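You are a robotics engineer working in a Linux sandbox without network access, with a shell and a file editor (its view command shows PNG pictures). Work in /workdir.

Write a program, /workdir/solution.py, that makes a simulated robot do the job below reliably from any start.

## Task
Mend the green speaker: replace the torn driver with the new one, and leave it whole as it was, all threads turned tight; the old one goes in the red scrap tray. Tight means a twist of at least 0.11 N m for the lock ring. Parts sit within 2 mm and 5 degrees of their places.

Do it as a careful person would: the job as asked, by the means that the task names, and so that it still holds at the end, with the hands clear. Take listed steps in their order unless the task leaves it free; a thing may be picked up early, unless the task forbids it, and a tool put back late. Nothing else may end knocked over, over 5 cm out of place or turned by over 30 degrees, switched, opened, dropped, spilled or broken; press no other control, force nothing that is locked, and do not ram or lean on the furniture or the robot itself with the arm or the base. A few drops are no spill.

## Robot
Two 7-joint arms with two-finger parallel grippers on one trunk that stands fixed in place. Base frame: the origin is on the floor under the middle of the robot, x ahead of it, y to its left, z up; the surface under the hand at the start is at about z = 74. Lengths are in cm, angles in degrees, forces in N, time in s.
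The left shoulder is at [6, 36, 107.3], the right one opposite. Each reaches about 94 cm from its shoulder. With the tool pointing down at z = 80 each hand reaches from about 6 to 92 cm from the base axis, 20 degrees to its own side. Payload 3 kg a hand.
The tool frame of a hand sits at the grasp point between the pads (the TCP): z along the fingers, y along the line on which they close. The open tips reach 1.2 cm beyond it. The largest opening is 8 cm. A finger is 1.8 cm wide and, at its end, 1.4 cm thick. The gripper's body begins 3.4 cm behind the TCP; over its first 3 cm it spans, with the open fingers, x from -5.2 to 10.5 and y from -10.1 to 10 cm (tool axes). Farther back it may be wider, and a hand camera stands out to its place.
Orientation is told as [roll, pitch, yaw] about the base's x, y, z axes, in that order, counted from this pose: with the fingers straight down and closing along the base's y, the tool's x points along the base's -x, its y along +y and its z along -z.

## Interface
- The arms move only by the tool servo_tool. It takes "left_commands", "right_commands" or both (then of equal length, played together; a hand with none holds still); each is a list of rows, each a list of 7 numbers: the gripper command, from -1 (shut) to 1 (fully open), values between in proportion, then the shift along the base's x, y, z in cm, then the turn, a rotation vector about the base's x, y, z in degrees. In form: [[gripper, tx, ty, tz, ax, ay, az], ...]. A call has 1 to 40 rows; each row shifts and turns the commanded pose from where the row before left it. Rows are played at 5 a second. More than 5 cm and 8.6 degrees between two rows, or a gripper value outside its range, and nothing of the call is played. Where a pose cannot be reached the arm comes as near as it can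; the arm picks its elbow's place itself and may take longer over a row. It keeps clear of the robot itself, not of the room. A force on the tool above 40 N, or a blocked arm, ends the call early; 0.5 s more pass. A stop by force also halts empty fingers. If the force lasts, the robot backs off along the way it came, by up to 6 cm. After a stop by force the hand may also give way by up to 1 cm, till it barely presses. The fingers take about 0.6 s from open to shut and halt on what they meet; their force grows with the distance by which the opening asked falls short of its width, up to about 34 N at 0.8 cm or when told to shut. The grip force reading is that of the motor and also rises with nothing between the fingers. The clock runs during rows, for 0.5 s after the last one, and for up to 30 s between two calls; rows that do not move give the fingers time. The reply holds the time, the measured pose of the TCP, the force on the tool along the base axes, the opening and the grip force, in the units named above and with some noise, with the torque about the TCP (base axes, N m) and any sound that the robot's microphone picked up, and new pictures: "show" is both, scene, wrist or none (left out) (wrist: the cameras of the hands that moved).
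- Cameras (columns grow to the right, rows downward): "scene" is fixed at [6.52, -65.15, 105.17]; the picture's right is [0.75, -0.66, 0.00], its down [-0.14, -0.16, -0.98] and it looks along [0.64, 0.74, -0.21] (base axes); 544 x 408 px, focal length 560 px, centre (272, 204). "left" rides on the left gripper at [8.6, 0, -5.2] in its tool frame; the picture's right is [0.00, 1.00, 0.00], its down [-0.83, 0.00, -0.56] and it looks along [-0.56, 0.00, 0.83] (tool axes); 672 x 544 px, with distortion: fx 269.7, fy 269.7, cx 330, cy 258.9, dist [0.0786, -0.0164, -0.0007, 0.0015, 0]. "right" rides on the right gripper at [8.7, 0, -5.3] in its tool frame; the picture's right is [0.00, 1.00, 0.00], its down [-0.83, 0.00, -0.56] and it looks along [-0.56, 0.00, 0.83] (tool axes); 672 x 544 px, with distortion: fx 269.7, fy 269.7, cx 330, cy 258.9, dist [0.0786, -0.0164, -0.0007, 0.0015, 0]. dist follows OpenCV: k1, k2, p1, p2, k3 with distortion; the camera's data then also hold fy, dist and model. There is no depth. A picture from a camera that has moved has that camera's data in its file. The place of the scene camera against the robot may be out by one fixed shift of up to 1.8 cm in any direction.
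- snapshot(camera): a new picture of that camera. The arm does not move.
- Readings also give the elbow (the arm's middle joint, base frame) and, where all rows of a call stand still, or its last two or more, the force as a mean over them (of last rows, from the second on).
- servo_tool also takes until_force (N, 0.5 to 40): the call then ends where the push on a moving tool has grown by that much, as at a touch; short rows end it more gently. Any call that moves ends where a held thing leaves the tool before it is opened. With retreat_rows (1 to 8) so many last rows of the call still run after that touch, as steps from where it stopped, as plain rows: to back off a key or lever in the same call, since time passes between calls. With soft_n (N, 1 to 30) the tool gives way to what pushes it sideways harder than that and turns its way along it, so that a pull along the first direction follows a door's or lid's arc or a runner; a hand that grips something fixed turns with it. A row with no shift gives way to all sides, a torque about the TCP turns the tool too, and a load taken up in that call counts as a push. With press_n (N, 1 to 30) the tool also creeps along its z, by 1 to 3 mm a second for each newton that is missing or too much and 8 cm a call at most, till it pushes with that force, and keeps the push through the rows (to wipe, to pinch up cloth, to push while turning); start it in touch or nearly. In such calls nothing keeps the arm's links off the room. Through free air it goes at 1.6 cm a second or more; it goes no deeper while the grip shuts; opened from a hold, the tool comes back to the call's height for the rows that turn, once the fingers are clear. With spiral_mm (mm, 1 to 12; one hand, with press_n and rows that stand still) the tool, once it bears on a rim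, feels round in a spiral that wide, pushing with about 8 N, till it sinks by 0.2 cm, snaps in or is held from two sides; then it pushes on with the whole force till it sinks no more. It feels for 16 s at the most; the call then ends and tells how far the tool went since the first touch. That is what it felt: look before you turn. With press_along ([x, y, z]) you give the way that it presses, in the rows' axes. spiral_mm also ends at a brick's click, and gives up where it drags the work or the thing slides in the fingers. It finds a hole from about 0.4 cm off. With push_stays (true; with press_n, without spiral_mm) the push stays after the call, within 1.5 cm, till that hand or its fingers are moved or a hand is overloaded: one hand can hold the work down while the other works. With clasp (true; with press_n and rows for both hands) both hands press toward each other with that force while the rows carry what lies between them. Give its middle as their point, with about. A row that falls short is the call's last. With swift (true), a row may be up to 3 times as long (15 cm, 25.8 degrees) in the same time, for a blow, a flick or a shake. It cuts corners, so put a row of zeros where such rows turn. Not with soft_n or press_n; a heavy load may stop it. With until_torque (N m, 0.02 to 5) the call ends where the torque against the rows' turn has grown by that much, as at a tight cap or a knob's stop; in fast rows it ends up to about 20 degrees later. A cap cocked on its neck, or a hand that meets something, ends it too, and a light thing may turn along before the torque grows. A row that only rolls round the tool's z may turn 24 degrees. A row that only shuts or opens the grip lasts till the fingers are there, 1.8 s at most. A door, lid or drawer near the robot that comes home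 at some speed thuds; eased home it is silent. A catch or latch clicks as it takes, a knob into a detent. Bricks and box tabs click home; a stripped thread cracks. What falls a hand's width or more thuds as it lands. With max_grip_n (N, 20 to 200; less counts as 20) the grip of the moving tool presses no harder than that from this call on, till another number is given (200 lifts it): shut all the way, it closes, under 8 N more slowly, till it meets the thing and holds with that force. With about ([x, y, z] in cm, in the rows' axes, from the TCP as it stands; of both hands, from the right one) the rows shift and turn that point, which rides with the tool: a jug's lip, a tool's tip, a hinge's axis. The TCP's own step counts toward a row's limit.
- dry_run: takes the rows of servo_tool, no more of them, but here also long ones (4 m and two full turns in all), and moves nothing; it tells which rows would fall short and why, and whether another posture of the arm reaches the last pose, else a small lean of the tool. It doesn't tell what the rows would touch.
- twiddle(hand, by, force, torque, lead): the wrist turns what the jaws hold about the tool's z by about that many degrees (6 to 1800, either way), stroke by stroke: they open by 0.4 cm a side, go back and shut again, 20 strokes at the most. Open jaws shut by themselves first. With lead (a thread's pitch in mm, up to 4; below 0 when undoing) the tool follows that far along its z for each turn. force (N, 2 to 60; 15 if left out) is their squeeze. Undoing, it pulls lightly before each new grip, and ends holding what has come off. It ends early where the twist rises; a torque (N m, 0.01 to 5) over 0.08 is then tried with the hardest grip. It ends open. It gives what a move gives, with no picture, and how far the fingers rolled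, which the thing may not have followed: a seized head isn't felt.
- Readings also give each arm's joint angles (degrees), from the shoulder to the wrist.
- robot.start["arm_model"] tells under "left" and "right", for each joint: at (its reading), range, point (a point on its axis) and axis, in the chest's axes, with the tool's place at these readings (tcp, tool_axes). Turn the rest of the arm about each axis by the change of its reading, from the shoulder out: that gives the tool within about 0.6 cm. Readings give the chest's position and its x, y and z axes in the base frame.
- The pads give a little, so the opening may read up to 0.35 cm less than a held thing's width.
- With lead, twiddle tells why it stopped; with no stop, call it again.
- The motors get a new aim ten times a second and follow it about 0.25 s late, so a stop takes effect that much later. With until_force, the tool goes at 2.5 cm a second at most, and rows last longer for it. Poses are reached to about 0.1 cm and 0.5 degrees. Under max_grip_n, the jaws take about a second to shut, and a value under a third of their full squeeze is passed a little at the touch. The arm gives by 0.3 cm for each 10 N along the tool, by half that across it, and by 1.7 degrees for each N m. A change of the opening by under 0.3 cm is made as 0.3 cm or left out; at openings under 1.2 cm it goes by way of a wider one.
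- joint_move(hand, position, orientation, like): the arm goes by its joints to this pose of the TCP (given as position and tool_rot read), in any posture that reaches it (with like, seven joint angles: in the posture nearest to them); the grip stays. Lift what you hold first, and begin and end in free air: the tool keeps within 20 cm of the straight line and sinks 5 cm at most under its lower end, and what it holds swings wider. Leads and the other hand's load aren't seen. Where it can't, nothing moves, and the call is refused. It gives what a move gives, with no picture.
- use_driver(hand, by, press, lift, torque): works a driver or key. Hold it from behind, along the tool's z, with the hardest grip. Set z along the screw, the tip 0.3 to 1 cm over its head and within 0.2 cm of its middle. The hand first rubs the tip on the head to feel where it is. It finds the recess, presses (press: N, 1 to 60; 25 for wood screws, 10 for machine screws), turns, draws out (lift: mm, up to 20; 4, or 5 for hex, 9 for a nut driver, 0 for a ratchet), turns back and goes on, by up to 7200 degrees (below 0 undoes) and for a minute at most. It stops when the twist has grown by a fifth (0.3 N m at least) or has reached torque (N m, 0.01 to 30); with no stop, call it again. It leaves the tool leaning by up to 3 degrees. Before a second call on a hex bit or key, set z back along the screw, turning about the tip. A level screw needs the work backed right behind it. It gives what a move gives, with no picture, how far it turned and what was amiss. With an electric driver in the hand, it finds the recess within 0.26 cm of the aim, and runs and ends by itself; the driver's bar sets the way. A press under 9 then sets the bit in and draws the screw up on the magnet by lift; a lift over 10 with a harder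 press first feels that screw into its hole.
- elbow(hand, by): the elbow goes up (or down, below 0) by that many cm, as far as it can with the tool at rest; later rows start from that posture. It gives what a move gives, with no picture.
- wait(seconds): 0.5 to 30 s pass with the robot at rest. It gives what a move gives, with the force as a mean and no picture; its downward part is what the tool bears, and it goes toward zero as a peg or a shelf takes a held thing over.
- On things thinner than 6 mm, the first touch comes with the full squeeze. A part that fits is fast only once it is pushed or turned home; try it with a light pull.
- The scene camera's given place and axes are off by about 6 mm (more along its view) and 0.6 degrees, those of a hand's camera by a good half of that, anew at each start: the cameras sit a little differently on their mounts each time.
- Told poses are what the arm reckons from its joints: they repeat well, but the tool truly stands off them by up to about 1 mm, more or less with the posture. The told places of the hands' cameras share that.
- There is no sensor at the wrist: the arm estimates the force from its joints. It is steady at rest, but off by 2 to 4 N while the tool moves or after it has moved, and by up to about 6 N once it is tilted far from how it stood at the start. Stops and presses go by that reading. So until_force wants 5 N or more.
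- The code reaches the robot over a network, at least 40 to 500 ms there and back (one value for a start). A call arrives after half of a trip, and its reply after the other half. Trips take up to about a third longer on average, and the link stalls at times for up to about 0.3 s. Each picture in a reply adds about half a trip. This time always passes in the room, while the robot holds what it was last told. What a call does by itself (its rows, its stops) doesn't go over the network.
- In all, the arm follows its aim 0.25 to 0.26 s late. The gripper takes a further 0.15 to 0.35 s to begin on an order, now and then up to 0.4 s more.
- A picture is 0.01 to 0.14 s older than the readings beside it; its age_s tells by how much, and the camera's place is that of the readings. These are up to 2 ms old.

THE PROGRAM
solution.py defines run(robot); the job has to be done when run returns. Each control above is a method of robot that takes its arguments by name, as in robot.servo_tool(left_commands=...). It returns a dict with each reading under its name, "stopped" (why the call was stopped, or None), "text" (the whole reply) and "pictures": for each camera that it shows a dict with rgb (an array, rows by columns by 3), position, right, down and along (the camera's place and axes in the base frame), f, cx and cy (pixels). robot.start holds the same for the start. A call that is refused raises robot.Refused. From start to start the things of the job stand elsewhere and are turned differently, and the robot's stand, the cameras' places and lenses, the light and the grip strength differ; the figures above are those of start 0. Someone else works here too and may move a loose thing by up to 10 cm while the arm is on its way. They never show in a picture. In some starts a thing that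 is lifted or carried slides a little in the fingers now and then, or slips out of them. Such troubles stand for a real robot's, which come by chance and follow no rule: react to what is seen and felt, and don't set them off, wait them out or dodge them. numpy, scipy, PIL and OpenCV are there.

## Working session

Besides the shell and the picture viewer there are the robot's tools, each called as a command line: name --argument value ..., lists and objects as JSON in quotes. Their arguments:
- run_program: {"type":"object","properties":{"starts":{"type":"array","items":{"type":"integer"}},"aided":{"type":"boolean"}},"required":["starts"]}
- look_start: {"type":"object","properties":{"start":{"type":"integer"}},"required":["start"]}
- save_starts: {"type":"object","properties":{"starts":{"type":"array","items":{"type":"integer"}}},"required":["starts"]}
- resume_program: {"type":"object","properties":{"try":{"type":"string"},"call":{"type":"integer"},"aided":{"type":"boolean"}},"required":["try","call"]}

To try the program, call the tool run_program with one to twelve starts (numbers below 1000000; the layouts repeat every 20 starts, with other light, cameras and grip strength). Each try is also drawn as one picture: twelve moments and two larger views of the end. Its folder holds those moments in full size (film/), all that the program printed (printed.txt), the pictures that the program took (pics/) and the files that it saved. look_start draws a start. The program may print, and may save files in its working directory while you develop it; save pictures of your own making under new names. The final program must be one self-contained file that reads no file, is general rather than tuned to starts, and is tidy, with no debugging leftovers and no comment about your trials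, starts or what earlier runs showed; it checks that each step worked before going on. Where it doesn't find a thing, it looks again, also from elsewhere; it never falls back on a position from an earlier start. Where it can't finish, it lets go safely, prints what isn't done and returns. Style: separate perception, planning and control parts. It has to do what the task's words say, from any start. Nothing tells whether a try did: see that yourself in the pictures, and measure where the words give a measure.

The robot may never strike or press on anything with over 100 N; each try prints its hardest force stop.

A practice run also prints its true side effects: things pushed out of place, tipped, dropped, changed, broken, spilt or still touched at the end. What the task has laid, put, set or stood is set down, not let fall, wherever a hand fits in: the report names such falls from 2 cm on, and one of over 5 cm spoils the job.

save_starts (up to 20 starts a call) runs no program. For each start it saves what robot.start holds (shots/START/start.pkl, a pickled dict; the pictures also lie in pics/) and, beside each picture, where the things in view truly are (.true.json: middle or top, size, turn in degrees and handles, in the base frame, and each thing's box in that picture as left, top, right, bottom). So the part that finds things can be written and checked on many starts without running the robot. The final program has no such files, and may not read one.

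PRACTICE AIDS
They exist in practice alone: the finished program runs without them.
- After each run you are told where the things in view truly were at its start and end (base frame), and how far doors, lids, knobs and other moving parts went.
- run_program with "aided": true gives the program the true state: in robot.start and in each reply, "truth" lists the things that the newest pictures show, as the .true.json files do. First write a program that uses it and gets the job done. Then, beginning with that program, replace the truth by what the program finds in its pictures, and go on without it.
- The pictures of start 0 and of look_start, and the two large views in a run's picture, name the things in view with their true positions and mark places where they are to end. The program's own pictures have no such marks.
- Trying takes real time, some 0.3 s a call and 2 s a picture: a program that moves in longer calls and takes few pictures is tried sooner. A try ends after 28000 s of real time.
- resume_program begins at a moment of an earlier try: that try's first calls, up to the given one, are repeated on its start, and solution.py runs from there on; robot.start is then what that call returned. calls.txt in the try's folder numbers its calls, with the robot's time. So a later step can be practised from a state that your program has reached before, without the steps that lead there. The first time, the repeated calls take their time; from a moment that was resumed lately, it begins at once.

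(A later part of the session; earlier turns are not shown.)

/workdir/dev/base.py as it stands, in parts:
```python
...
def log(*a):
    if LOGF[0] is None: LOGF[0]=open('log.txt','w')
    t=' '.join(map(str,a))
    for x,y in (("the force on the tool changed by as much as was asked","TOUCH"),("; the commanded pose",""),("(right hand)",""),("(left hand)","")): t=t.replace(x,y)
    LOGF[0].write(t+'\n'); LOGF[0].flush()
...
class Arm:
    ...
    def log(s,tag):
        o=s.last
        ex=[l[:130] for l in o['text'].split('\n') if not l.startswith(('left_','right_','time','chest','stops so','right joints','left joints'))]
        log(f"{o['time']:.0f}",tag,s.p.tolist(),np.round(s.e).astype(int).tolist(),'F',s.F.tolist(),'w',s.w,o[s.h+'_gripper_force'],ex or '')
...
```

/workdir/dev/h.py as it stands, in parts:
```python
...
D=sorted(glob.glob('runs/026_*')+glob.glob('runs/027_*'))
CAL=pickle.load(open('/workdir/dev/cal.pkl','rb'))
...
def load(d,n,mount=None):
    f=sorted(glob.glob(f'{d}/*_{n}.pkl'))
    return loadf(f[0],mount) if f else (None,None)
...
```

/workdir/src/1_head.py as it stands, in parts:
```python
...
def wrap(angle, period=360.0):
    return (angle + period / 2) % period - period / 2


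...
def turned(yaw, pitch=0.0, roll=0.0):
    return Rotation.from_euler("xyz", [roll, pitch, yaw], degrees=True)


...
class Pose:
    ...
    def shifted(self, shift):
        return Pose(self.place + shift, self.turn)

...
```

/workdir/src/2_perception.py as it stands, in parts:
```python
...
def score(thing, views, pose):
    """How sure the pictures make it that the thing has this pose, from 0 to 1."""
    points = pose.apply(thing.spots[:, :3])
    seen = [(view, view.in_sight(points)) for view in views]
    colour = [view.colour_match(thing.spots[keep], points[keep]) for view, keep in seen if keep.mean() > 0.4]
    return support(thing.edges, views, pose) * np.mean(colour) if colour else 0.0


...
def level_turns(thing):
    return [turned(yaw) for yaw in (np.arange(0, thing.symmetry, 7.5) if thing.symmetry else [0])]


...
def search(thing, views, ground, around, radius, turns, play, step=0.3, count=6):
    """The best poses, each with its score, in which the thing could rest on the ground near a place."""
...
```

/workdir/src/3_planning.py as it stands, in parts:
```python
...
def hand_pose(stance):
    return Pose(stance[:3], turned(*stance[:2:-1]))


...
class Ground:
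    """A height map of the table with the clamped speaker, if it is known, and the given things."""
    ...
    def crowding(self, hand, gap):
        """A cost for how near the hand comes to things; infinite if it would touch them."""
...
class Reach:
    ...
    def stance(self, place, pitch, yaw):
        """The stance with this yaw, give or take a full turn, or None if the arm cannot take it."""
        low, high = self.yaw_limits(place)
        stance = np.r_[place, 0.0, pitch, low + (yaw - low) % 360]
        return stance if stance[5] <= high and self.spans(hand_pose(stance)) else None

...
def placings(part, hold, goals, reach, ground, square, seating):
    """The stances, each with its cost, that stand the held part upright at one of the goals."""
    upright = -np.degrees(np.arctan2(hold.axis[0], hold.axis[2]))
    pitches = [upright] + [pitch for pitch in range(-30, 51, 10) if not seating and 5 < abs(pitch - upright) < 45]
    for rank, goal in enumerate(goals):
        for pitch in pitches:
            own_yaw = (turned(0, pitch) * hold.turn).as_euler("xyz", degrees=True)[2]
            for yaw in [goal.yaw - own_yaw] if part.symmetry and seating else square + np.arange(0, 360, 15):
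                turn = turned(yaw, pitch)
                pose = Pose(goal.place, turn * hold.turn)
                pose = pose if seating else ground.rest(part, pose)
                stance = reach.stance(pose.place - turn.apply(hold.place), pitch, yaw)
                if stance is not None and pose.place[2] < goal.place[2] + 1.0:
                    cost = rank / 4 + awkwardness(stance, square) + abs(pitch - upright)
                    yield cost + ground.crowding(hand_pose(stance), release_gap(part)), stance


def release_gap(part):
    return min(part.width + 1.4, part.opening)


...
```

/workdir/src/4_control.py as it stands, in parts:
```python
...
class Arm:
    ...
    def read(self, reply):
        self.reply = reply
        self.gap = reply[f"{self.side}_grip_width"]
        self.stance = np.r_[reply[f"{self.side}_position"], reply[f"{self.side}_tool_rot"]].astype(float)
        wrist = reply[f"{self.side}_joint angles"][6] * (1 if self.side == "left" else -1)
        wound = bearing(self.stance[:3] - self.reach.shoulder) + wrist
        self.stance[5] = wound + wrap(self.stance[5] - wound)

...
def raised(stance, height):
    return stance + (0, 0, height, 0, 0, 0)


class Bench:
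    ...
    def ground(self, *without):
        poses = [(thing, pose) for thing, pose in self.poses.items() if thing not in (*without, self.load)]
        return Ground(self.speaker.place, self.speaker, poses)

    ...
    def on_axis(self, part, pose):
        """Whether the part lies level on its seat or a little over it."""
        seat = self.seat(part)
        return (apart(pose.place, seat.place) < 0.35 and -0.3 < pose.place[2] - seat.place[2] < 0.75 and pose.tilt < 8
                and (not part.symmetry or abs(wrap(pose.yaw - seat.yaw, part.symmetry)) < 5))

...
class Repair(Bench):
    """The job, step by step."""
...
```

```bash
        pose = fit(edges, views, pose, play, MOUNT_PLAY, (14, 10, 6, 4, 2.5))
        if support(edges, views, pose) < SURE:
            raise Mishap("the camera's calibration does not fit its pictures")
        arm.mount = views[0].mount
        self.calibrated.add(arm.side)
        return pose

    def find_speaker(self):
        """Find the grille from high up, then measure it and the right camera's mount together."""
        right, left = self.arms["right"], self.arms["left"]
        left.move(REST["left"])
        right.read(left.reply)
        for x, y, yaw in ((56, -8, 0), (54, 10, 15), (54, -26, -10), (42, -8, 0), (66, -8, 0)):
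            right.move(np.array([x, y, 102, 0, 0, yaw], float))
            centre = np.array([x + 8, y, NOMINAL_TABLE])
            table = Ground(centre + (GRILLE.seat - GRILLE.foot) * UP)
            play = (2.0, 2.0, 2.0, 0.0, 0.0, 15.0)
            for likeness, pose in search(GRILLE, [right.look()], table, centre, 26, level_turns(GRILLE), play):
                if likeness < SURE or abs(pose.place[2] - GRILLE.seat - NOMINAL_TABLE) > 3:
                    continue
                self.place_speaker(pose)
                try:
                    stations = ((0, 0, 12), (0, 20, 12), (90, 0, 9), (180, 0, 9), (0, 0, 6))
                    self.place_speaker(self.calibrate(GRILLE.edges, self.poses[GRILLE], play, stations))
                    return
                except Mishap:
                    right.move(np.r_[right.stance[:2], 102, 0, 0, 0])
        raise Unfinished("the speaker is not to be seen")

    def place_speaker(self, grille):
        self.speaker = Pose(grille.place - GRILLE.seat * UP, turned(wrap(grille.yaw, 180)))
        self.poses = {part: self.seat(part) for part in (TORN, GASKET, RING, GRILLE)}

    def overviews(self):
        for x, y in ((-5, 0), (0, -14), (0, 12), (8, -4), (-14, -4)):
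            yield self.look_at(self.speaker.place + (x, y, 0), height=24)

    def sightings(self, thing, view, around, radius):
        """Where the thing seems to stand upright in one picture, best first."""
        ground = self.ground(thing)
        found = search(thing, [view], ground, around, radius, level_turns(thing), LEVEL)
        return [(likeness, self.keep_yaw(thing, pose)) for likeness, pose in found if self.is_itself(thing, [view], pose)]

    def is_itself(self, thing, views, pose):
        """Tell the two drivers apart, wherever a picture shows the face."""
        facing = [view for view in views if unit(view.origin - pose.place) @ pose.axis > 0.6]
        if thing not in DRIVERS or not facing:
            return True
        return (np.mean([looks_torn(view, pose) for view in facing]) >= 0.5) == (thing is TORN)

    def keep_yaw(self, thing, pose):
        """Of the turns that look alike, the one nearest to how the thing last stood."""
        if thing.symmetry and thing in self.poses and abs(wrap(pose.yaw - self.poses[thing].yaw)) > 90:
            return Pose(pose.place, pose.turn * turned(180))
        return pose

    def survey(self):
        """From high up, see where the mat is bare and catch up with loose things that were moved."""
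        view = next(self.overviews())
        self.bare = BareMat(view, self.speaker)
        for thing in (TRAY, NEW, GRILLE, RING, GASKET):
            last = self.poses.get(thing)
            if last and (not self.on_mat(thing, last) or score(thing, [view], fit(thing.edges, [view], last, LEVEL)) > SURE):
                continue
            for likeness, pose in self.sightings(thing, view, *((last.place, 13) if last else (self.speaker.place, 30)))[:1]:
                if likeness > SURE and self.on_mat(thing, pose):
                    self.poses[thing] = pose

    def locate(self, thing):
        """Look closely where the thing was last, then wherever wider looks suggest."""
        for place in self.leads(thing):
            pose = self.inspect(thing, place)
            if pose:
                self.poses[thing] = pose
                return pose
        raise Unfinished(f"the {thing.name} is not to be found")

    def leads(self, thing):
        tried = [self.poses[thing].place] if thing in self.poses else []
        yield from tried
        for view in self.overviews():
            for likeness, pose in self.sightings(thing, view, self.speaker.place, 32)[:2]:
                if likeness > 0.25 and all(apart(pose.place, place) > 4 for place in tried):
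                    tried.append(pose.place)
                    yield pose.place

    def inspect(self, thing, place):
        """The thing's pose if it is near the place: one picture does for it upright on the mat, else it takes more."""
        ground = self.ground(thing)
        height = 14 if thing is TRAY else 6.5
        target = np.r_[place[:2], max(place[2], ground(place))]
        views = [self.look_at(target, 0, height)]
        on_speaker = thing.seat and apart(place, self.speaker.place) < 3
        if not on_speaker:
            for likeness, pose in self.sightings(thing, views[0], place, 13)[:1]:
                if likeness > SURE and (self.on_mat(thing, pose) or thing is TORN and self.in_tray(pose)):
                    return pose
        views.append(self.look_at(target, 90 if self.arm.side == "right" else -90, height))
        if on_speaker:
            shape = SEATED_DRIVER if thing in DRIVERS else thing
            for rise in (0.0, 0.5):
                pose = self.keep_yaw(thing, fit(shape.edges, views, self.seat(thing).shifted(rise * UP), FREE))
                if score(shape, views, pose) > SURE and self.on_axis(thing, pose) and self.is_itself(thing, views, pose):
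                    return pose
        views.append(self.look_at(target, -75 if self.arm.side == "right" else 75, height))
        turns = level_turns(thing) + (tilted_turns(thing) if thing.seat else [])
        for likeness, pose in search(thing, views, ground, place, 7, turns, FREE, count=10):
            if likeness > LIKELY and self.is_itself(thing, views, pose):
                return self.keep_yaw(thing, pose)
        return None

    def look_at_load(self):
        """Measure how the part sits in the fingers."""
        view = self.arm.look()
        pose = fit(self.load.edges, [view], view.hand * self.hold, (0.5, 0.5, 0.3, 10, 10, 5), reaches=(12, 8, 4, 2.5))
        if score(self.load, [view], pose) < LIKELY:
            raise Mishap(f"the {self.load.name} has shifted in the fingers")
        self.hold = view.hand.inv() * pose
        return view, pose


class Repair(Bench):
    """The job, step by step."""

    # ---- taking and setting down

    def plan_grasp(self, part, pose, goals, seating):
        """The side and stance that take the part and can stand it at one of the goals."""
        ground = self.ground(part)
        options = [(cost + 3 * (side == "left"), side, stance) for side, arm in self.arms.items()
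                   for cost, stance in grasps(part, pose, arm.reach, ground, self.square) if np.isfinite(cost)]
        best = (np.inf, None, None)
        for cost, side, stance in sorted(options, key=lambda option: option[0]):
            if cost >= best[0]:
                break
            hold = hand_pose(stance).inv() * pose
            placing = cheapest(placings(part, hold, goals, self.arms[side].reach, ground, self.square, seating))
            if placing and cost + placing[0] < best[0]:
                best = (cost + placing[0], side, stance)
        if best[1] is None:
            raise Unfinished(f"no hand can get at the {part.name}")
        return best[1:]

    def grasp(self, part, goals, seating=False):
        """Shut the fingers on the part where it was just located."""
        pose = self.poses[part]
        if self.on_axis(part, pose):
            pose = Pose(np.r_[self.speaker.place[:2], pose.place[2]], turned(pose.yaw))
        side, stance = self.plan_grasp(part, pose, goals, seating)
        self.use(side)
        arm = self.arm
        arm.fingers(part.opening)
        self.travel(raised(stance, 4))
        if self.on_mat(part, pose):
            view = arm.look()
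            now = fit(part.edges, [view], pose, LEVEL)
            if score(part, [view], now) < LIKELY:
                raise Mishap(f"the {part.name} was moved")
            stance = stance + (*(now.place - pose.place), 0, 0, wrap(now.yaw - pose.yaw) if part.symmetry else 0)
            pose = now
        if part is GASKET:
            self.reach_down_to_gasket(stance, stuck=self.on_axis(part, pose))
        else:
            arm.lower_to(stance)
            arm.settle(stance)
        arm.fingers(0)
        if not arm.holds(part):
            raise Mishap(f"the fingers missed the {part.name}")
        hold = arm.pose.inv() * pose
        self.load, self.hold = part, Pose(hold.place * (1, part is GASKET, 1), hold.turn)

    def reach_down_to_gasket(self, stance, stuck):
        """The gasket is so low that the tips feel for what it lies on."""
        arm = self.arm
        arm.lower_to(raised(stance, 0.7))
        arm.settle(raised(stance, 0.7))
        arm.touch(stance[2], 5, beyond=0.4)
        if not stuck:
            arm.play([[0, 0, 0.12, 0, 0, 0], STILL])

    def carry(self, goals, seating, clearance):
        """Bring the held part over the best of the goals; gives the stance in which it stands there."""
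        placing = cheapest(placings(self.load, self.hold, goals, self.arm.reach, self.ground(), self.square, seating))
        if not placing:
            raise Mishap(f"there is no place for the {self.load.name}")
        self.travel(raised(placing[1], clearance))
        self.check_load()
        return placing[1]

    def check_load(self):
        if not self.arm.holds(self.load):
            raise Mishap(f"the {self.load.name} slipped out")

    def set_down(self, stance):
        arm = self.arm
        arm.lower_to(raised(stance, 0.8))
        if self.load is GASKET:
            arm.feel_down(stance[2] + 0.15, 6)
        else:
            arm.touch(stance[2], beyond=1.0)
        self.let_go()

    def let_go(self):
        part, self.load = self.load, None
        self.poses[part] = self.arm.pose * self.hold
        self.arm.fingers(release_gap(part))
        self.arm.lift(3)

    def parking(self, part):
        return parking_places(part, self.speaker, self.bare, self.ground(), self.arms["right"].reach)

    def recover(self):
        """After a mishap: set down what is still held, and get the open hand clear."""
        part, arm = self.load, self.arm
        if part and arm.holds(part):
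            try:
                self.set_down(self.carry(self.parking(part), False, 1.5))
            except Mishap:
                if arm.holds(part):
                    arm.feel_down(self.speaker.place[2] + TIP, 8)
        if self.load:
            self.poses[part] = self.ground().rest(part, Pose((arm.pose * self.hold).place, self.poses[part].turn))
            self.load = None
        arm.fingers(max(arm.gap + 0.8, 1.9))
        arm.play([[0, 0, 0.5, 0, 0, 0]] * 7)

    def persist(self, attempt, part):
        """Make attempts till one finds that its aim is met."""
        for _ in range(TRIES):
            try:
                if attempt(part):
                    return
            except Mishap as mishap:
                print(f"{part.name}: {mishap}; trying again")
                self.recover()
        raise Unfinished(f"{TRIES} tries with the {part.name} have failed")

    # ---- taking apart

    def take_off(self, part):
        if self.on_mat(part, self.locate(part)):
            return True
        self.park(part)
        return False

    def park(self, part):
        mounted = self.on_axis(part, self.poses[part])
        self.survey()
        goals = self.parking(part)
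        self.grasp(part, goals)
        if mounted:
            {GRILLE: self.pull_grille, RING: self.unscrew_ring, GASKET: self.peel_gasket}.get(part, self.check_load)()
        self.set_down(self.carry(goals, False, 1.5))

    def pull_grille(self):
        self.arm.lift(1.0, step=0.1)

    def unscrew_ring(self):
        arm = self.arm
        for _ in range(3):
            arm.twiddle(by=-1000, lead=-2)
            arm.fingers(0)
            if "come off" in arm.last_twiddle:
                arm.lift(1.5, step=0.4)
                return
        self.let_go()
        raise Mishap("the lock ring does not come off")

    def peel_gasket(self):
        """The gasket clings to the driver: lift its gripped side first, and put the driver back if it comes along."""
        arm = self.arm
        start, across = arm.stance.copy(), turned(arm.stance[5])
        ahead, sideways = across.apply(np.eye(3)[:2])
        self.peels += 1
        slide = min(0.1 * self.peels, 0.25) * sideways
        rows = [[*slide / 8, *3 * ahead]] * 8 + [STILL] + [[*(1.3 * UP - slide) / 6, *-4 * ahead]] * 6
        if arm.play(rows, about=(-3.5 * sideways - TIP * UP).tolist()):
            raise Mishap(arm.reply["stopped"])
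        self.check_load()
        view, pose = self.look_at_load()
        if hole_is_dark(view, pose):
            back = start + (*(self.speaker.place - pose.place)[:2], 0, 0, 0, 0) + (*(arm.stance - start)[:2], 0, 0, 0, 0)
            arm.settle(np.r_[back[:2], arm.stance[2:]])
            arm.touch(start[2], 5, beyond=0.3)
            self.let_go()
            raise Mishap("the driver came up with it")

    def scrap(self, part):
        pose = self.locate(part)
        if TRAY not in self.poses or not self.on_axis(part, pose):
            self.locate(TRAY)
        if self.in_tray(pose):
            return True
        self.survey()
        self.grasp(part, tray_places(self.poses[TRAY]))
        stance = self.carry(tray_places(self.poses[TRAY]), False, 5.0)
        view = self.arm.look()
        tray = fit(TRAY.edges, [view], self.poses[TRAY], LEVEL)
        if support(TRAY.edges, [view], tray) < LIKELY:
            raise Mishap("the tray was moved")
        self.set_down(stance + (*(tray.place - self.poses[TRAY].place), 0, 0, 0))
        return False

    # ---- putting together

    def put_on(self, part):
        self.use("right")
        pose = self.locate(part)
        if self.seated(part, pose) and part in self.fastened:
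            return True
        self.fastened.discard(part)
        if self.on_axis(part, pose):
            if part is not GASKET:
                self.grasp(part, [self.seat(part)], seating=True)
        elif self.on_mat(part, pose):
            self.grasp(part, [self.seat(part)], seating=True)
            self.insert(part)
        else:
            self.park(part)
            return False
        {NEW: self.let_go, GASKET: self.press_gasket, RING: self.screw_ring, GRILLE: self.snap_grille}[part]()
        self.fastened.add(part)
        return False

    def insert(self, part):
        """Line the held part up over its seat by sight, and feel it down onto it."""
        arm, seat = self.arm, self.seat(part)
        clearance = {NEW: 2.8, GASKET: 1.2, RING: 1.9, GRILLE: 2.8}[part]
        self.carry([seat], True, clearance)
        _, pose = self.look_at_load()
        if pose.tilt > 10:
            raise Mishap(f"the {part.name} hangs askew in the fingers")
        hand = seat * self.hold.inv() if part.symmetry else None
        righting = Rotation.from_rotvec(np.cross(pose.axis, UP)) if pose.tilt > 1.5 else turned(0)
        turn = turned(wrap(seat.yaw - pose.yaw, 180) if part.symmetry else 0) * righting * arm.pose.turn
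        angles = turn.as_euler("xyz", degrees=True)
        stance = np.r_[seat.place - turn.apply(self.hold.place), arm.stance[3:] + wrap(angles - arm.stance[3:])]
        over = raised(stance, clearance - 0.5)
        arm.move(over)
        arm.settle(over)
        arm.touch(stance[2] + (0.5 if part is RING else 0.1), 5 if part is GASKET else 7)
        self.check_load()
        if arm.height > stance[2] + (0.9 if part is RING else 0.7) and part is not GASKET:
            arm.play([STILL] * 2, press_n=8, spiral_mm=2.5)
        if arm.height > stance[2] + (0.9 if part is RING else 0.7):
            raise Mishap(f"the {part.name} catches above its seat")

    def press_gasket(self):
        """Push the gasket down round the driver's boss with a tip on either side."""
        arm = self.arm
        if self.load:
            self.let_go()
        top = self.seat(GASKET).place + (GASKET.foot + TIP) * UP
        arm.fingers(2.5)
        stance = np.r_[top, 0, 0, self.square]
        self.travel(raised(stance, 0.8))
        arm.touch(top[2], 10, beyond=0.4)
        arm.lift(2)

    def screw_ring(self):
        arm = self.arm
        for _ in range(3):
            arm.twiddle(by=1000, lead=2, torque=TIGHT)
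            if "torque asked" in arm.last_twiddle:
                self.let_go()
                self.poses[RING] = self.seat(RING)
                return
        self.let_go()
        raise Mishap("the lock ring does not come tight")

    def snap_grille(self):
        arm = self.arm
        home = arm.height - ((arm.pose * self.hold).place - self.seat(GRILLE).place)[2]
        for force in (25, 36):
            arm.feel_down(home - 1.2, force)
            if arm.heard("snap"):
                break
        self.let_go()

    # ---- the whole job

    def run(self):
        self.peels = 0
        self.fastened = set()
        steps = [("take off the grille", self.take_off, GRILLE), ("take off the lock ring", self.take_off, RING),
                 ("take off the gasket", self.take_off, GASKET), ("put the torn driver in the tray", self.scrap, TORN),
                 ("seat the new driver", self.put_on, NEW), ("put the gasket back", self.put_on, GASKET),
                 ("screw the lock ring tight", self.put_on, RING), ("snap the grille on", self.put_on, GRILLE)]
        try:
            self.find_speaker()
            while steps:
                self.persist(*steps[0][1:])
                steps.pop(0)
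            self.withdraw()
        except (Unfinished, Mishap, self.arm.robot.Refused) as trouble:
            print(f"Stopped: {trouble}. Not done: {', '.join(step[0] for step in steps) or 'drawing the hand back'}.")
            return
        print("Done: the speaker is whole with its new driver, and the torn one is in the scrap tray.")


def run(robot):
    Repair(robot).run()
E
python3 - <<'E'
s=open('/workdir/src/4_control.py').read()
s=s.replace("""        self.read(self.robot.twiddle(hand=self.side, force=20, **options))
        self.command = None
""","""        \"\"\"Turn the ring stroke by stroke; gives the robot's account of why it ended.\"\"\"
        self.read(self.robot.twiddle(hand=self.side, force=20, **options))
        self.command = None
        return self.reply["text"]
""")
s=s.replace("""            arm.twiddle(by=-1000, lead=-2)
            arm.fingers(0)
            if "come off" in arm.last_twiddle:
""","""            account = arm.twiddle(by=-1000, lead=-2)
            arm.fingers(0)
            if "come off" in account:
""")
s=s.replace("""            arm.twiddle(by=1000, lead=2, torque=TIGHT)
            if "torque asked" in arm.last_twiddle:
""","""            if "torque asked" in arm.twiddle(by=1000, lead=2, torque=TIGHT):
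""")
s=s.replace("        hand = seat * self.hold.inv() if part.symmetry else None\n","")
open('/workdir/src/4_control.py','w').write(s)
import pickle
o=pickle.load(open('/workdir/shots/0/start.pkl','rb')); print({k:(v if k not in('pictures','text','arm_model','truth') else '..') for k,v in o.items()})
E
grep -h "stopped\|left the tool" runs/026_start1/log.txt runs/027_start9/log.txt | head -5 | cut -c1-330; grep -h "undo\|tighten" runs/027_start5/log.txt | cut -c1-500
```

```text
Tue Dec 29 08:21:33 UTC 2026
{'stopped': None, 'text': '..', 'time': 0.0, 'left_position': [66.66, 14.86, 101.92], 'left_tool_rot': [0.0, 0.0, 0.0], 'left_force': [-0.1, -0.1, 0.1], 'left_moment': [0.04, -0.02, 0.0], 'left_grip_width': 8.02, 'left_gripper_force': 0.0, 'left_joint angles': [13.4, 18.9, 6.5, 100.9, -2.4, 60.2, 20.8], 'left_elbow': [23.28, 30.91, 134.5], 'right_position': [44.55, -27.4, 102.26], 'right_tool_rot': [0.0, 0.1, 0.0], 'right_force': [0.1, 0.1, 0.0], 'right_moment': [-0.03, 0.0, 0.0], 'right_grip_width': 8.02, 'right_gripper_force': 0.1, 'right_joint angles': [7.0, -23.3, 5.4, 150.4, 2.7, 53.0, 10.4], 'right_elbow': [1.01, -35.82, 139.61], 'chest position': [0.0, 0.01, 107.3], 'chest axes': [[1.0, 0.0004, 0.0], [-0.0004, 1.0, 0.0], [0.0, 0.0, 1.0]], 'pictures': '..', 'arm_model': '..'}
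47 set grille [53.96, -8.07, 75.67] [0.0, -0.0, -0.0] F [0.7, 1.4, 0.9] w 6.6 41.2 ['stopped in row 12 : TOUCH now ']
131 undo [64.5, -8.14, 80.93] [-0.0, -0.0, 250.0] F [-0.9, 1.6, -0.3] w 4.55 19.0 ['fingers rolled: -790.0', 'strokes: 5', 'stopped: it has come off its thread and is still held']
148 set ring [54.07, 1.0, 75.94] [0.0, 0.0, 0.0] F [-0.3, 2.6, 2.2] w 4.5 38.3 ['stopped in row 10 : TOUCH now ']
162 touch torn [64.48, -6.35, 80.41] [-0.0, -0.0, -0.0] F [-0.2, 1.7, 1.7] w 1.9 0.1 ['stopped in row 11 : TOUCH now ']
165   ! [64.44, -6.65, 81.26] [14.0, -0.0, 0.0] F [-0.5, 0.9, 0.6] w 0.0 31.8 ['stopped in row 6 : the held thing left the tool is now the measured one']
127 undo [59.39, -7.91, 80.89] [1.0, -0.0, 250.0] F [0.0, 0.0, -1.5] w 4.55 17.7 ['fingers rolled: -790.0', 'strokes: 5', 'stopped: it has come off its thread and is still held']
371 tighten [59.4, -7.87, 81.18] [-0.0, 0.0, -101.0] F [-0.7, 0.2, -0.9] w 6.9 0.0 ['fingers rolled: 1000.0', 'strokes: 7']
419 tighten [58.85, -7.59, 81.67] [1.0, -0.0, 79.0] F [0.3, 0.9, -0.8] w 0.85 22.4 ['fingers rolled: 360.0', 'strokes: 3', 'stopped: the grip shut on nothing']
485 tighten [58.8, -7.54, 81.67] [-0.0, 1.0, -22.0] F [-0.8, -0.4, -0.6] w 3.62 0.1 ['fingers rolled: 1000.0', 'strokes: 7']grep: runs/026_start1/log.txt: No such file or directory
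```

```bash
cd /workdir && ls runs/027_start5/pics | head -8; cat runs/027_start5/pics/$(ls runs/027_start5/pics | grep right.json | sed -n 2p) | tr -d ' \n' | cut -c1-500; echo; df -h /workdir | tail -1; du -sh runs; cat > dev/wrap.py <<'E'


# ---- development logging (not part of the final program)
import pickle as _pk, time as _time, traceback as _tb
_F=[None]; _T={}; _J=[None]; _LOOKS=[]; _N=[0]; _TM=[0.]
_NM={'grille':'green grille','lock ring':'lock ring','gasket':'orange gasket','torn driver':'torn driver','new driver':'new driver','scrap tray':'red scrap tray'}
def _log(*a):
    if _F[0] is None: _F[0]=open('log.txt','w')
    _F[0].write(f'{_TM[0]:.0f} #{_N[0]} '+' '.join(map(str,a))+'\n'); _F[0].flush()
print=lambda *a:_log('**',*a)
def _r(v,n=2): return '('+','.join(f'{x:.{n}f}' for x in v)+')'
def _S(): return _J[0].speaker.place if _J[0] and _J[0].speaker else np.zeros(3)
def _p(p): return 'None' if p is None else f'{_r(p.place-_S())} t{p.tilt:.0f} y{p.yaw:.0f}'
def _st(s): return f'{_r(s[:3]-_S())}{_r(s[3:],0)}'
def _tr(th):
    t=_T.get(_NM[th.name])
    return f" | true {_r(np.array(t['centre'])-_T.get('S',0),1)} t{t['tilt']:.0f}" if t else ''
class _Robot:
    def __init__(s,r): s._r=r
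    def __getattr__(s,k):
        f=getattr(s._r,k)
        if k in('start','Refused'): return f
        def g(**kw):
            _N[0]+=1; o=f(**kw); _TM[0]=o.get('time',_TM[0])
            for t in o.get('truth') or []:
                _T[t['name']]=t
                if t['name']=='green grille' and 'S' not in _T: _T['S']=np.r_[t['centre'][:2],74]
            if k!='snapshot':
                ex=[l[:150] for l in o['text'].split('\n') if not l.startswith(('left_','right_','time','chest','stops so','right joints','left joints')) and 'as much as was asked' not in l and 'force is a mean' not in l]
                if ex: _log('   ~',k[:7],ex,_r(o[_J[0].arm.side+'_force'],0))
            return o
        return g
def _hook(cls,name,fmt):
    f=getattr(cls,name)
    def g(self,*a,**k):
        r=f(self,*a,**k); m=fmt(self,r,*a,**k)
        if m: _log(m)
        return r
    setattr(cls,name,g)
def _look(s,v):
    _LOOKS.append(dict(n=_N[0],side=s.side,mount=s.mount,stance=s.stance.copy(),gap=s.gap,S=_J[0].speaker and (_S(),_J[0].square),poses={t.name:(p.place,p.turn.as_rotvec()) for t,p in _J[0].poses.items()},load=_J[0].load and _J[0].load.name,truth={k:t for k,t in _T.items() if k in _NM.values()})); _pk.dump(_LOOKS,open('looks.pkl','wb'))
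_hook(Arm,'look',_look)
_hook(Arm,'touch',lambda s,r,e,*a,**k:f'  touch {s.height-e:+.2f} F{_r(s.reply[s.side+"_force"],0)} {"" if s.reply["stopped"] else "NONE"}')
_hook(Arm,'twiddle',lambda s,r,**k:f'  twiddle {_st(s.stance)} gap {s.gap}')
_hook(Bench,'calibrate',lambda s,r,*a:f'calibrate {s.arm.side} {_r(r.place)} y{r.yaw:.1f} mount {_r(s.arm.mount)}')
_hook(Bench,'inspect',lambda s,r,th,pl:f'inspect {th.name} {_p(r)}'+(f' s{score(SEATED_DRIVER if th in DRIVERS and s.on_axis(th,r) else th,_V[-1:],r):.2f}' if r else '')+_tr(th))
_hook(Bench,'look_at_load',lambda s,r:f'  load {_p(r[1])} hold {_r(s.hold.place)} s{score(s.load,[r[0]],r[1]):.2f}'+_tr(s.load))
_hook(Repair,'grasp',lambda s,r,p,*a,**k:f'  grasp {p.name} {s.arm.side} {_st(s.arm.stance)} gap {s.arm.gap} hold {_r(s.hold.place)}')
_hook(Repair,'insert',lambda s,r,p:f'  inserted {_st(s.arm.stance)}')
_hook(Repair,'let_go',lambda s,r:f'  let go {_st(raised(s.arm.stance,-3))}')
_V=[]
_hook(Arm,'look',lambda s,v:_V.__setitem__(slice(None),[v]))
def run(robot):
    _J[0]=job=Repair(_Robot(robot)); t=_time.process_time()
    try: job.run()
    except Exception: _log('CRASH',_tb.format_exc()); raise
    _log('cpu',round(_time.process_time()-t))
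E
cat > mk.sh <<'E'
#!/bin/bash
cd /workdir; cat src/[0-9]_*.py > solution.py; [ "$1" = final ] || cat dev/wrap.py $2 >> solution.py; python3 -c "import ast;ast.parse(open('solution.py').read())" && wc -l solution.py
E
chmod +x mk.sh; ./mk.sh dev
cat > dev/t6.py <<'E'
exec(open('dev/h.py').read())
for d in D[::2]:
    v,T=load(d,'ov0',np.zeros(6)); t=time.time(); c=np.array([64,-8,74.])
    r=search(GRILLE,[v],Ground(c+3.8*UP),c,26,level_turns(GRILLE),(2,2,2,0,0,15)); t1=time.time()-t
    s=d[9:]+' G '+' '.join(f'{a:.2f}' for a,p in r[:3])+str(r[0][1].place-T[GRILLE][0].place)+f' {t1:.1f}s'
    v,T=load(d,'ov0'); x,S=CAL[d]; sp=Pose(x[:3]-6.1*UP,turned(0)); g=Ground(sp.place,sp,[(GRILLE,sp.shifted(4.95*UP))])
    for th in (TRAY,NEW,RING,GASKET):
        t=time.time(); r=search(th,[v],g,sp.place,30,level_turns(th),LEVEL)
        s+=f' | {th.name[:5]} '+' '.join(f'{a:.2f}' for a,p in r[:2])+(str((r[0][1].place-T[th][0].place)[:2]) if th in (TRAY,NEW) else '')+f' {time.time()-t:.1f}s'
    print(s)
E
python3 dev/t6.py
```

```text
000_left.json
000_left.png
000_right.json
000_right.png
000_scene.json
000_scene.png
004_right.json
004_right.png
{"position":[47.42,-8.05,107.38],"right":[-0.0046,1.0,0.0],"down":[0.828,0.0037,0.5607],"along":[0.5607,0.0026,-0.828],"f":269.7,"cx":330.0,"cy":258.9,"fy":269.7,"dist":[0.0786,-0.0164,-0.0007,0.0015,0],"model":"radial","age_s":0.052}

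/dev/vda        252G  3.9G   78G   5% /
2.4G	runs
1301 solution.py
start1 G 1.00 0.27 0.27[-0.33  0.52  0.21] 0.7s | scrap 0.77 0.77[-0.05  0.03] 0.7s | new d 0.96 0.14[-0.01 -0.04] 0.1s | lock  0.13 0.12 0.1s | gaske 0.02 0.02 0.1s
start3 G 0.85 0.83 0.27[-0.19  0.   -0.18] 0.4s | scrap 0.89 0.89[0.1  0.27] 0.7s | new d 0.77 0.17[0.02 0.19] 0.1s | lock  0.21 0.12 0.1s | gaske 0.12 0.12 0.1s
start10 G 0.95 0.79 0.27[ 0.08 -0.49 -0.58] 0.6s | scrap 0.77 0.77[0.08 0.1 ] 0.7s | new d 0.94 0.27[ 0.06 -0.  ] 0.1s | lock  0.36 0.32 0.1s | gaske 0.09 0.04 0.1s
start12 G 0.80 0.74 0.73[ 1.29 -0.08 -0.94] 0.4s | scrap 0.96 0.96[0.07 0.11] 0.8s | new d 0.23 0.22[-10.04  -0.03] 0.1s | lock  0.28 0.23 0.2s | gaske 0.10 0.10 0.1s
start14 G 0.98 0.88 0.46[ 0.54  0.51 -0.36] 0.4s | scrap 0.84 0.84[0.14 0.19] 0.8s | new d 0.81 0.20[0.17 0.02] 0.2s | lock  0.14 0.13 0.2s | gaske 0.11 0.10 0.1s
start6 G 1.00 0.26 0.26[ 0.51 -0.01 -1.23] 0.5s | scrap 0.75 0.75[0.1 0.1] 0.8s | new d 0.95 0.36[ 0.07 -0.02] 0.1s | lock  0.25 0.12 0.1s | gaske 0.11 0.11 0.1s
start8 G 0.82 0.77 0.39[ 0.54 -0.17 -1.1 ] 0.4s | scrap 0.87 0.87[0.04 0.06] 0.8s | new d 0.82 0.82[-0.01 -0.02] 0.1s | lock  0.34 0.17 0.2s | gaske 0.00 0.00 0.0s
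```

```bash
cd /workdir && wc -l src/*.py dev/wrap.py
```

```text
  209 src/1_head.py
  224 src/2_perception.py
  206 src/3_planning.py
  605 src/4_control.py
   57 dev/wrap.py
 1301 total
```

run_program --starts '[0,5]' --aided true

```text
start 0: the program ran to its end; ended at 490 s after 222 calls; force stops 0; side effects: none; picture: runs/034_start0/film.png
truly, at the start (base frame, cm): new driver middle [56.7, -23.8, 75.3], turned 48.0 degrees; green grille middle [64.5, -8.0, 79.0], turned -90.0 degrees; scrap top [72.5, 9.0, 74.4], turned -90.0 degrees; red plug middle [63.0, 15.6, 74.5], turned -180.0 degrees; red scrap tray middle [72.5, 9.0, 75.5], turned -90.0 degrees; red plug middle [59.0, 16.0, 74.5], turned -180.0 degrees; red plug middle [55.0, 15.2, 74.5], turned -180.0 degrees; red audio lead middle [63.0, 31.0, 74.2]; red audio lead middle [59.0, 31.4, 74.2]; red audio lead middle [55.0, 30.6, 74.2]; leaflet middle [96.9, 3.0, 87.3], turned -100.0 degrees; red plug middle [63.0, 46.4, 74.5], turned 0.0 degrees; red plug middle [59.0, 46.8, 74.5], turned 0.0 degrees; red plug middle [55.0, 46.0, 74.5], turned 0.0 degrees
truly, at the end (base frame, cm): green grille middle [64.5, -8.0, 79.0], turned -90.0 degrees; torn driver middle [71.0, 7.0, 75.7], turned -119.0 degrees; scrap top [72.5, 9.0, 74.4], turned -90.0 degrees; slim white plug middle [53.0, 52.0, 74.4], turned -180.0 degrees; red plug middle [55.0, 46.0, 74.5], turned 0.0 degrees; slim white plug middle [57.0, 51.4, 74.4], turned -180.0 degrees; red plug middle [59.0, 46.8, 74.5], turned 0.0 degrees; slim white plug middle [61.0, 51.8, 74.4], turned -180.0 degrees; red plug middle [63.0, 46.4, 74.5], turned 0.0 degrees; red audio lead middle [55.0, 30.6, 74.2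]; red audio lead middle [59.0, 31.4, 74.2]; red audio lead middle [63.0, 31.0, 74.2]

start 5: the program ran to its end; ended at 522 s after 284 calls; force stops 0; side effects: none; picture: runs/034_start5/film.png
truly, at the start (base frame, cm): new driver middle [61.1, -24.0, 75.3], turned 161.0 degrees; green grille middle [59.5, -8.0, 79.0], turned -90.0 degrees; scrap top [67.5, 9.0, 74.4], turned -90.0 degrees; red plug middle [58.0, 15.6, 74.5], turned -180.0 degrees; red plug middle [54.0, 16.0, 74.5], turned -180.0 degrees; red audio lead middle [58.0, 31.0, 74.2]; red audio lead middle [54.0, 31.4, 74.2]; red plug middle [50.0, 15.2, 74.5], turned -180.0 degrees; red audio lead middle [50.0, 30.6, 74.2]; red scrap tray middle [67.5, 9.0, 75.5], turned -90.0 degrees; red plug middle [58.0, 46.4, 74.5], turned 0.0 degrees; red plug middle [54.0, 46.8, 74.5], turned 0.0 degrees; red plug middle [50.0, 46.0, 74.5], turned 0.0 degrees; slim white plug middle [56.0, 51.8, 74.4], turned -180.0 degrees; slim white plug middle [52.0, 51.4, 74.4], turned -180.0 degrees; slim white plug middle [48.0, 52.0, 74.4], turned -180.0 degrees
truly, at the end (base frame, cm): new driver middle [59.5, -8.0, 77.9], turned 162.0 degrees; orange gasket middle [56.6, 5.1, 74.2], turned -84.0 degrees; lock ring middle [50.6, -18.8, 74.8], turned 89.0 degrees; green grille middle [49.5, -7.8, 75.1], turned -90.0 degrees; torn driver middle [67.7, 9.0, 75.7], turned -88.0 degrees; scrap top [67.5, 9.0, 74.4], turned -90.0 degrees; red plug middle [58.0, 15.6, 74.5], turned -180.0 degrees; red plug middle [54.0, 16.0, 74.5], turned -180.0 degrees; red plug middle [50.0, 15.2, 74.5], turned -180.0 degrees; red scrap tray middle [67.5, 9.0, 75.5], turned -90.0 degrees; red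 audio lead middle [58.0, 31.0, 74.2]; red audio lead middle [50.0, 30.6, 74.2]; red audio lead middle [54.0, 31.4, 74.2]; slim white plug middle [48.0, 52.0, 74.4], turned -180.0 degrees; red plug middle [50.0, 46.0, 74.5], turned 0.0 degrees; slim white plug middle [52.0, 51.4, 74.4], turned -180.0 degrees
```

```bash
cd /workdir && cut -c1-190 runs/034_start0/log.txt; echo; cut -c1-190 runs/034_start5/log.txt | tail -32
```

```text
29 #16 calibrate right (64.46,-8.03,78.88) y0.4 mount (-0.05,0.04,-0.31,-0.12,-0.49,0.15)
34 #20 inspect grille (-0.02,0.01,4.95) t0 y0 s1.00 | true (0.0,0.0,5.0) t0
51 #29   grasp grille right (0.03,0.03,5.45)(0,0,0) gap 6.57 hold (-0.03,-0.00,-0.50)
54 #30    ~ servo_t ['heard: pop'] (0,1,-2)
64 #35   touch +0.02 F(0,0,-0) 
67 #37   let go (-9.95,-0.04,1.63)(-0,0,1)
68 #39 inspect grille (-9.98,-0.08,1.15) t0 y1 s1.00 | true (-10.0,0.0,1.1) t0
74 #43 inspect lock ring (-0.01,0.00,4.91) t1 y2 s0.63 | true (0.0,0.0,4.9) t0
87 #49   grasp lock ring right (-0.01,0.02,5.88)(-0,0,1) gap 4.52 hold (0.01,-0.00,-0.97)
139 #50    ~ twiddle ['fingers rolled: -790.0', 'strokes: 5', 'stopped: it has come off its thread and is still held'] (2,-1,-2)
139 #50   twiddle (0.00,0.07,6.83)(-0,0,251) gap 4.56
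158 #57   touch +0.02 F(-0,1,0) 
161 #59   let go (-9.00,10.97,1.75)(-0,0,0)
162 #61 inspect lock ring (-8.98,10.98,0.80) t0 y3 s0.99 | true (-9.0,11.0,0.8) t0
170 #66 inspect gasket (-0.02,-0.01,5.23) t1 y1 s1.00 | true (0.0,0.0,5.2) t0
184 #73   touch +0.12 F(0,3,0) 
185 #74   grasp gasket right (0.02,1.67,6.50)(-0,-0,0) gap 0.46 hold (-0.03,-1.67,-1.28)
189 #76   load (0.00,-0.05,6.67) t4 y1 hold (-0.08,-1.60,-1.18) s0.98 | true (0.0,-0.1,6.7) t4
201 #82   let go (-7.92,-8.48,1.63)(0,-0,1)
202 #84 inspect gasket (-7.87,-10.02,0.20) t0 y-3 s0.99 | true (-7.9,-10.0,0.2) t0
209 #89 inspect torn driver (-0.02,0.01,4.75) t2 y0 s0.91 | true (0.0,0.1,3.9) t0
228 #100   grasp torn driver right (-0.03,-0.04,5.75)(0,0,1) gap 3.65 hold (0.03,0.00,-1.00)
240 #106   touch -0.03 F(-3,1,-2) 
243 #108   let go (6.45,15.01,3.50)(0,0,-30)
244 #110 inspect torn driver (6.43,14.96,2.53) t0 y-1 s0.93 | true (6.5,15.0,1.7) t0
246 #112 inspect scrap tray (8.00,16.98,1.50) t0 y1 s0.88 | true (8.0,17.0,1.5) t0
251 #114 inspect new driver (-7.84,-15.84,2.13) t0 y2 s0.90 | true (-7.8,-15.8,1.3) t0
263 #123   grasp new driver right (-7.82,-15.80,3.09)(0,-0,1) gap 3.65 hold (-0.01,0.00,-0.96)
267 #126   load (0.05,-0.04,7.55) t1 y2 hold (-0.01,-0.05,-0.96) s0.85 | true (0.0,0.0,6.7) t1
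279 #132   touch -0.06 F(-0,1,1) 
279 #132   inserted (0.02,0.10,5.75)(-0,-0,0)
281 #134   let go (0.02,0.16,5.80)(-0,-0,1)
287 #139 inspect new driver (-0.01,0.04,4.73) t2 y0 s0.91 | true (0.0,0.1,3.9) t0
292 #142 inspect gasket (-3.12,-14.01,0.20) t0 y-2 s0.85 | true (-3.2,-14.0,0.2) t0
306 #151   touch -0.08 F(-0,0,1) 
309 #153   grasp gasket right (-3.97,-12.60,1.36)(0,-0,31) gap 0.46 hold (-0.03,-1.64,-1.16)
312 #156   load (0.07,0.08,6.48) t1 y-34 hold (-0.00,-1.64,-1.08) s0.94 | true (0.1,0.1,6.5) t0
316 #158   touch +0.10 F(-1,1,0) 
316 #158   inserted (0.05,1.64,6.48)(0,-0,0)
319 #160   let go (0.05,1.57,6.51)(0,-0,0)
326 #164   touch +0.08 F(0,1,-1) 
334 #170 inspect gasket (0.07,0.02,5.25) t0 y-2 s1.00 | true (0.1,0.1,5.2) t0
338 #173 inspect lock ring (-8.99,10.99,0.80) t0 y0 s0.99 | true (-9.0,11.0,0.8) t0
348 #179   grasp lock ring right (-8.96,10.93,1.83)(-0,0,0) gap 4.52 hold (0.01,0.00,-1.03)
352 #183   load (0.02,-0.01,6.86) t1 y0 hold (-0.02,-0.01,-1.05) s1.00 | true (0.0,0.0,6.9) t0
358 #186   touch +0.10 F(1,2,-1) 
358 #186   inserted (-0.01,-0.02,6.55)(0,0,0)
432 #187    ~ twiddle ['fingers rolled: 933.0', 'strokes: 8', 'stopped: the twist at the wrist rose to the torque asked for'] (-1,2,-2)
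432 #187   twiddle (0.01,0.02,6.11)(1,0,11) gap 6.92
434 #189   let go (0.01,-0.03,6.14)(1,0,11)
440 #193 inspect lock ring (-0.02,0.00,4.86) t1 y-2 s0.70 | true (0.0,0.0,4.9) t0
444 #196 inspect grille (-9.98,-0.06,1.15) t0 y1 s1.00 | true (-10.0,0.0,1.1) t0
457 #205   grasp grille right (-9.99,0.01,1.52)(0,0,1) gap 6.61 hold (0.01,-0.00,-0.37)
460 #208   load (-0.05,-0.03,7.78) t0 y1 hold (-0.10,-0.00,-0.36) s0.97 | true (0.0,0.0,7.8) t0
470 #212   touch +0.08 F(-1,3,-1) 
470 #212   inserted (0.08,0.01,5.48)(-0,0,0)
473 #213    ~ servo_t ['heard: snap'] (-4,2,-0)
476 #215   let go (0.18,-0.02,5.34)(-0,0,0)
482 #220 inspect grille (-0.02,0.01,4.98) t1 y0 s1.00 | true (0.0,0.0,5.0) t0
490 #222 ** Done: the speaker is whole with its new driver, and the torn one is in the scrap tray.
490 #222 cpu 13

347 #168 inspect gasket (-2.85,13.12,0.20) t0 y-1 s0.90 | true (-2.8,13.1,0.2) t0
356 #173   touch -0.23 F(-0,-1,2) NONE
359 #175   grasp gasket right (-2.85,14.78,1.12)(0,0,0) gap 0.46 hold (0.02,-1.66,-0.92)
359 #175 ** gasket: there is no place for the gasket; trying again
369 #182   let go (-3.02,14.64,1.32)(-0,-0,0)
374 #186 inspect gasket (-2.93,13.02,0.20) t0 y-23 s0.93 | true (-2.9,13.1,0.2) t0
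387 #194   touch -0.23 F(0,0,-0) 
390 #196   grasp gasket right (-2.94,14.66,1.23)(0,0,0) gap 0.46 hold (0.04,-1.63,-1.02)
390 #196 ** gasket: there is no place for the gasket; trying again
399 #202   let go (-3.06,14.65,1.52)(0,0,0)
403 #206 inspect gasket (-2.97,12.98,0.20) t0 y2 s0.89 | true (-2.9,13.0,0.2) t0
413 #211   touch -0.21 F(-1,-0,-0) 
416 #213   grasp gasket right (-2.92,14.65,1.22)(0,-0,0) gap 0.46 hold (-0.03,-1.68,-1.02)
416 #213 ** gasket: there is no place for the gasket; trying again
425 #219   let go (-2.97,14.66,1.37)(-0,-0,0)
430 #223 inspect gasket (-2.90,13.05,0.20) t0 y55 s0.97 | true (-2.9,13.1,0.2) t0
444 #232   touch -0.22 F(-1,1,-0) 
447 #234   grasp gasket right (-2.90,14.76,1.22)(-0,0,0) gap 0.46 hold (-0.02,-1.68,-1.03)
447 #234 ** gasket: there is no place for the gasket; trying again
456 #240   let go (-3.03,14.63,1.38)(-0,0,0)
461 #244 inspect gasket (-2.86,13.07,0.20) t0 y-2 s0.94 | true (-2.8,13.1,0.2) t0
476 #253   touch -0.23 F(-1,-1,-1) 
479 #255   grasp gasket right (-2.84,14.73,1.20)(0,0,0) gap 0.46 hold (-0.00,-1.65,-1.00)
479 #255 ** gasket: there is no place for the gasket; trying again
488 #261   let go (-2.99,14.64,1.31)(0,0,0)
492 #265 inspect gasket (-2.98,13.07,0.20) t0 y1 s0.90 | true (-2.9,13.1,0.2) t0
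507 #274   touch -0.25 F(-0,-1,0) 
509 #276   grasp gasket right (-2.93,14.78,1.23)(0,0,0) gap 0.46 hold (-0.01,-1.71,-1.03)
509 #276 ** gasket: there is no place for the gasket; trying again
518 #282   let go (-3.02,14.69,1.42)(0,-0,0)
522 #284 ** Stopped: 7 tries with the gasket have failed. Not done: put the gasket back, screw the lock ring tight, snap the grille on.
522 #284 cpu 14
```

```bash
cd /workdir && python3 - <<'E'
s=open('src/3_planning.py').read()
s=s.replace("""                    yield cost + ground.crowding(hand_pose(stance), release_gap(part)), stance
""","""                    hand = hand_pose(stance).shifted(0.4 * UP if seating or part is GASKET else 0)
                    yield cost + ground.crowding(hand, release_gap(part)), stance
""")
open('src/3_planning.py','w').write(s)
E
./mk.sh dev
cat > dev/sm.py <<'E'
import sys,glob,re
for r in sys.argv[1:]:
  for d in sorted(glob.glob(f'/workdir/runs/{int(r):03d}_start*'),key=lambda d:int(d.split('start')[1])):
    L=open(d+'/log.txt').read().split('\n'); out=[]
    for l in L:
        m=l.split(' ',2)
        if len(m)<3: continue
        t=m[2]
        if t.startswith('**') and 'Done' not in t: out.append(m[1]+' '+t[3:90].replace('; trying again',''))
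        elif 'CRASH' in t: out.append('CRASH '+L[-4][:100]+L[-3][:100])
        elif t.startswith('inspect') and ('None' in t or int(re.search(r'\) t(\d+)',t).group(1))>4): out.append(m[1]+' '+t[8:90])
        elif 'spiral' in t or 'first touch' in t: out.append(m[1]+' spiral')
        elif 'heard' in t and not re.search('heard: (pop|snap)\'',t): out.append(m[1]+' '+t.strip()[:70])
    tw=re.findall(r"rolled: (\d+)",'\n'.join(L))
    print(d.split('/')[-1],'DONE' if any('Done' in l for l in L) else 'FAIL',L[-2].split(' ')[0]+'s','tw',','.join(tw),'snap' if any('snap' in l for l in L) else 'NOSNAP','L' if any('calibrate left' in l for l in L) else '','; '.join(out))
E
```

```text
1302 solution.py
```

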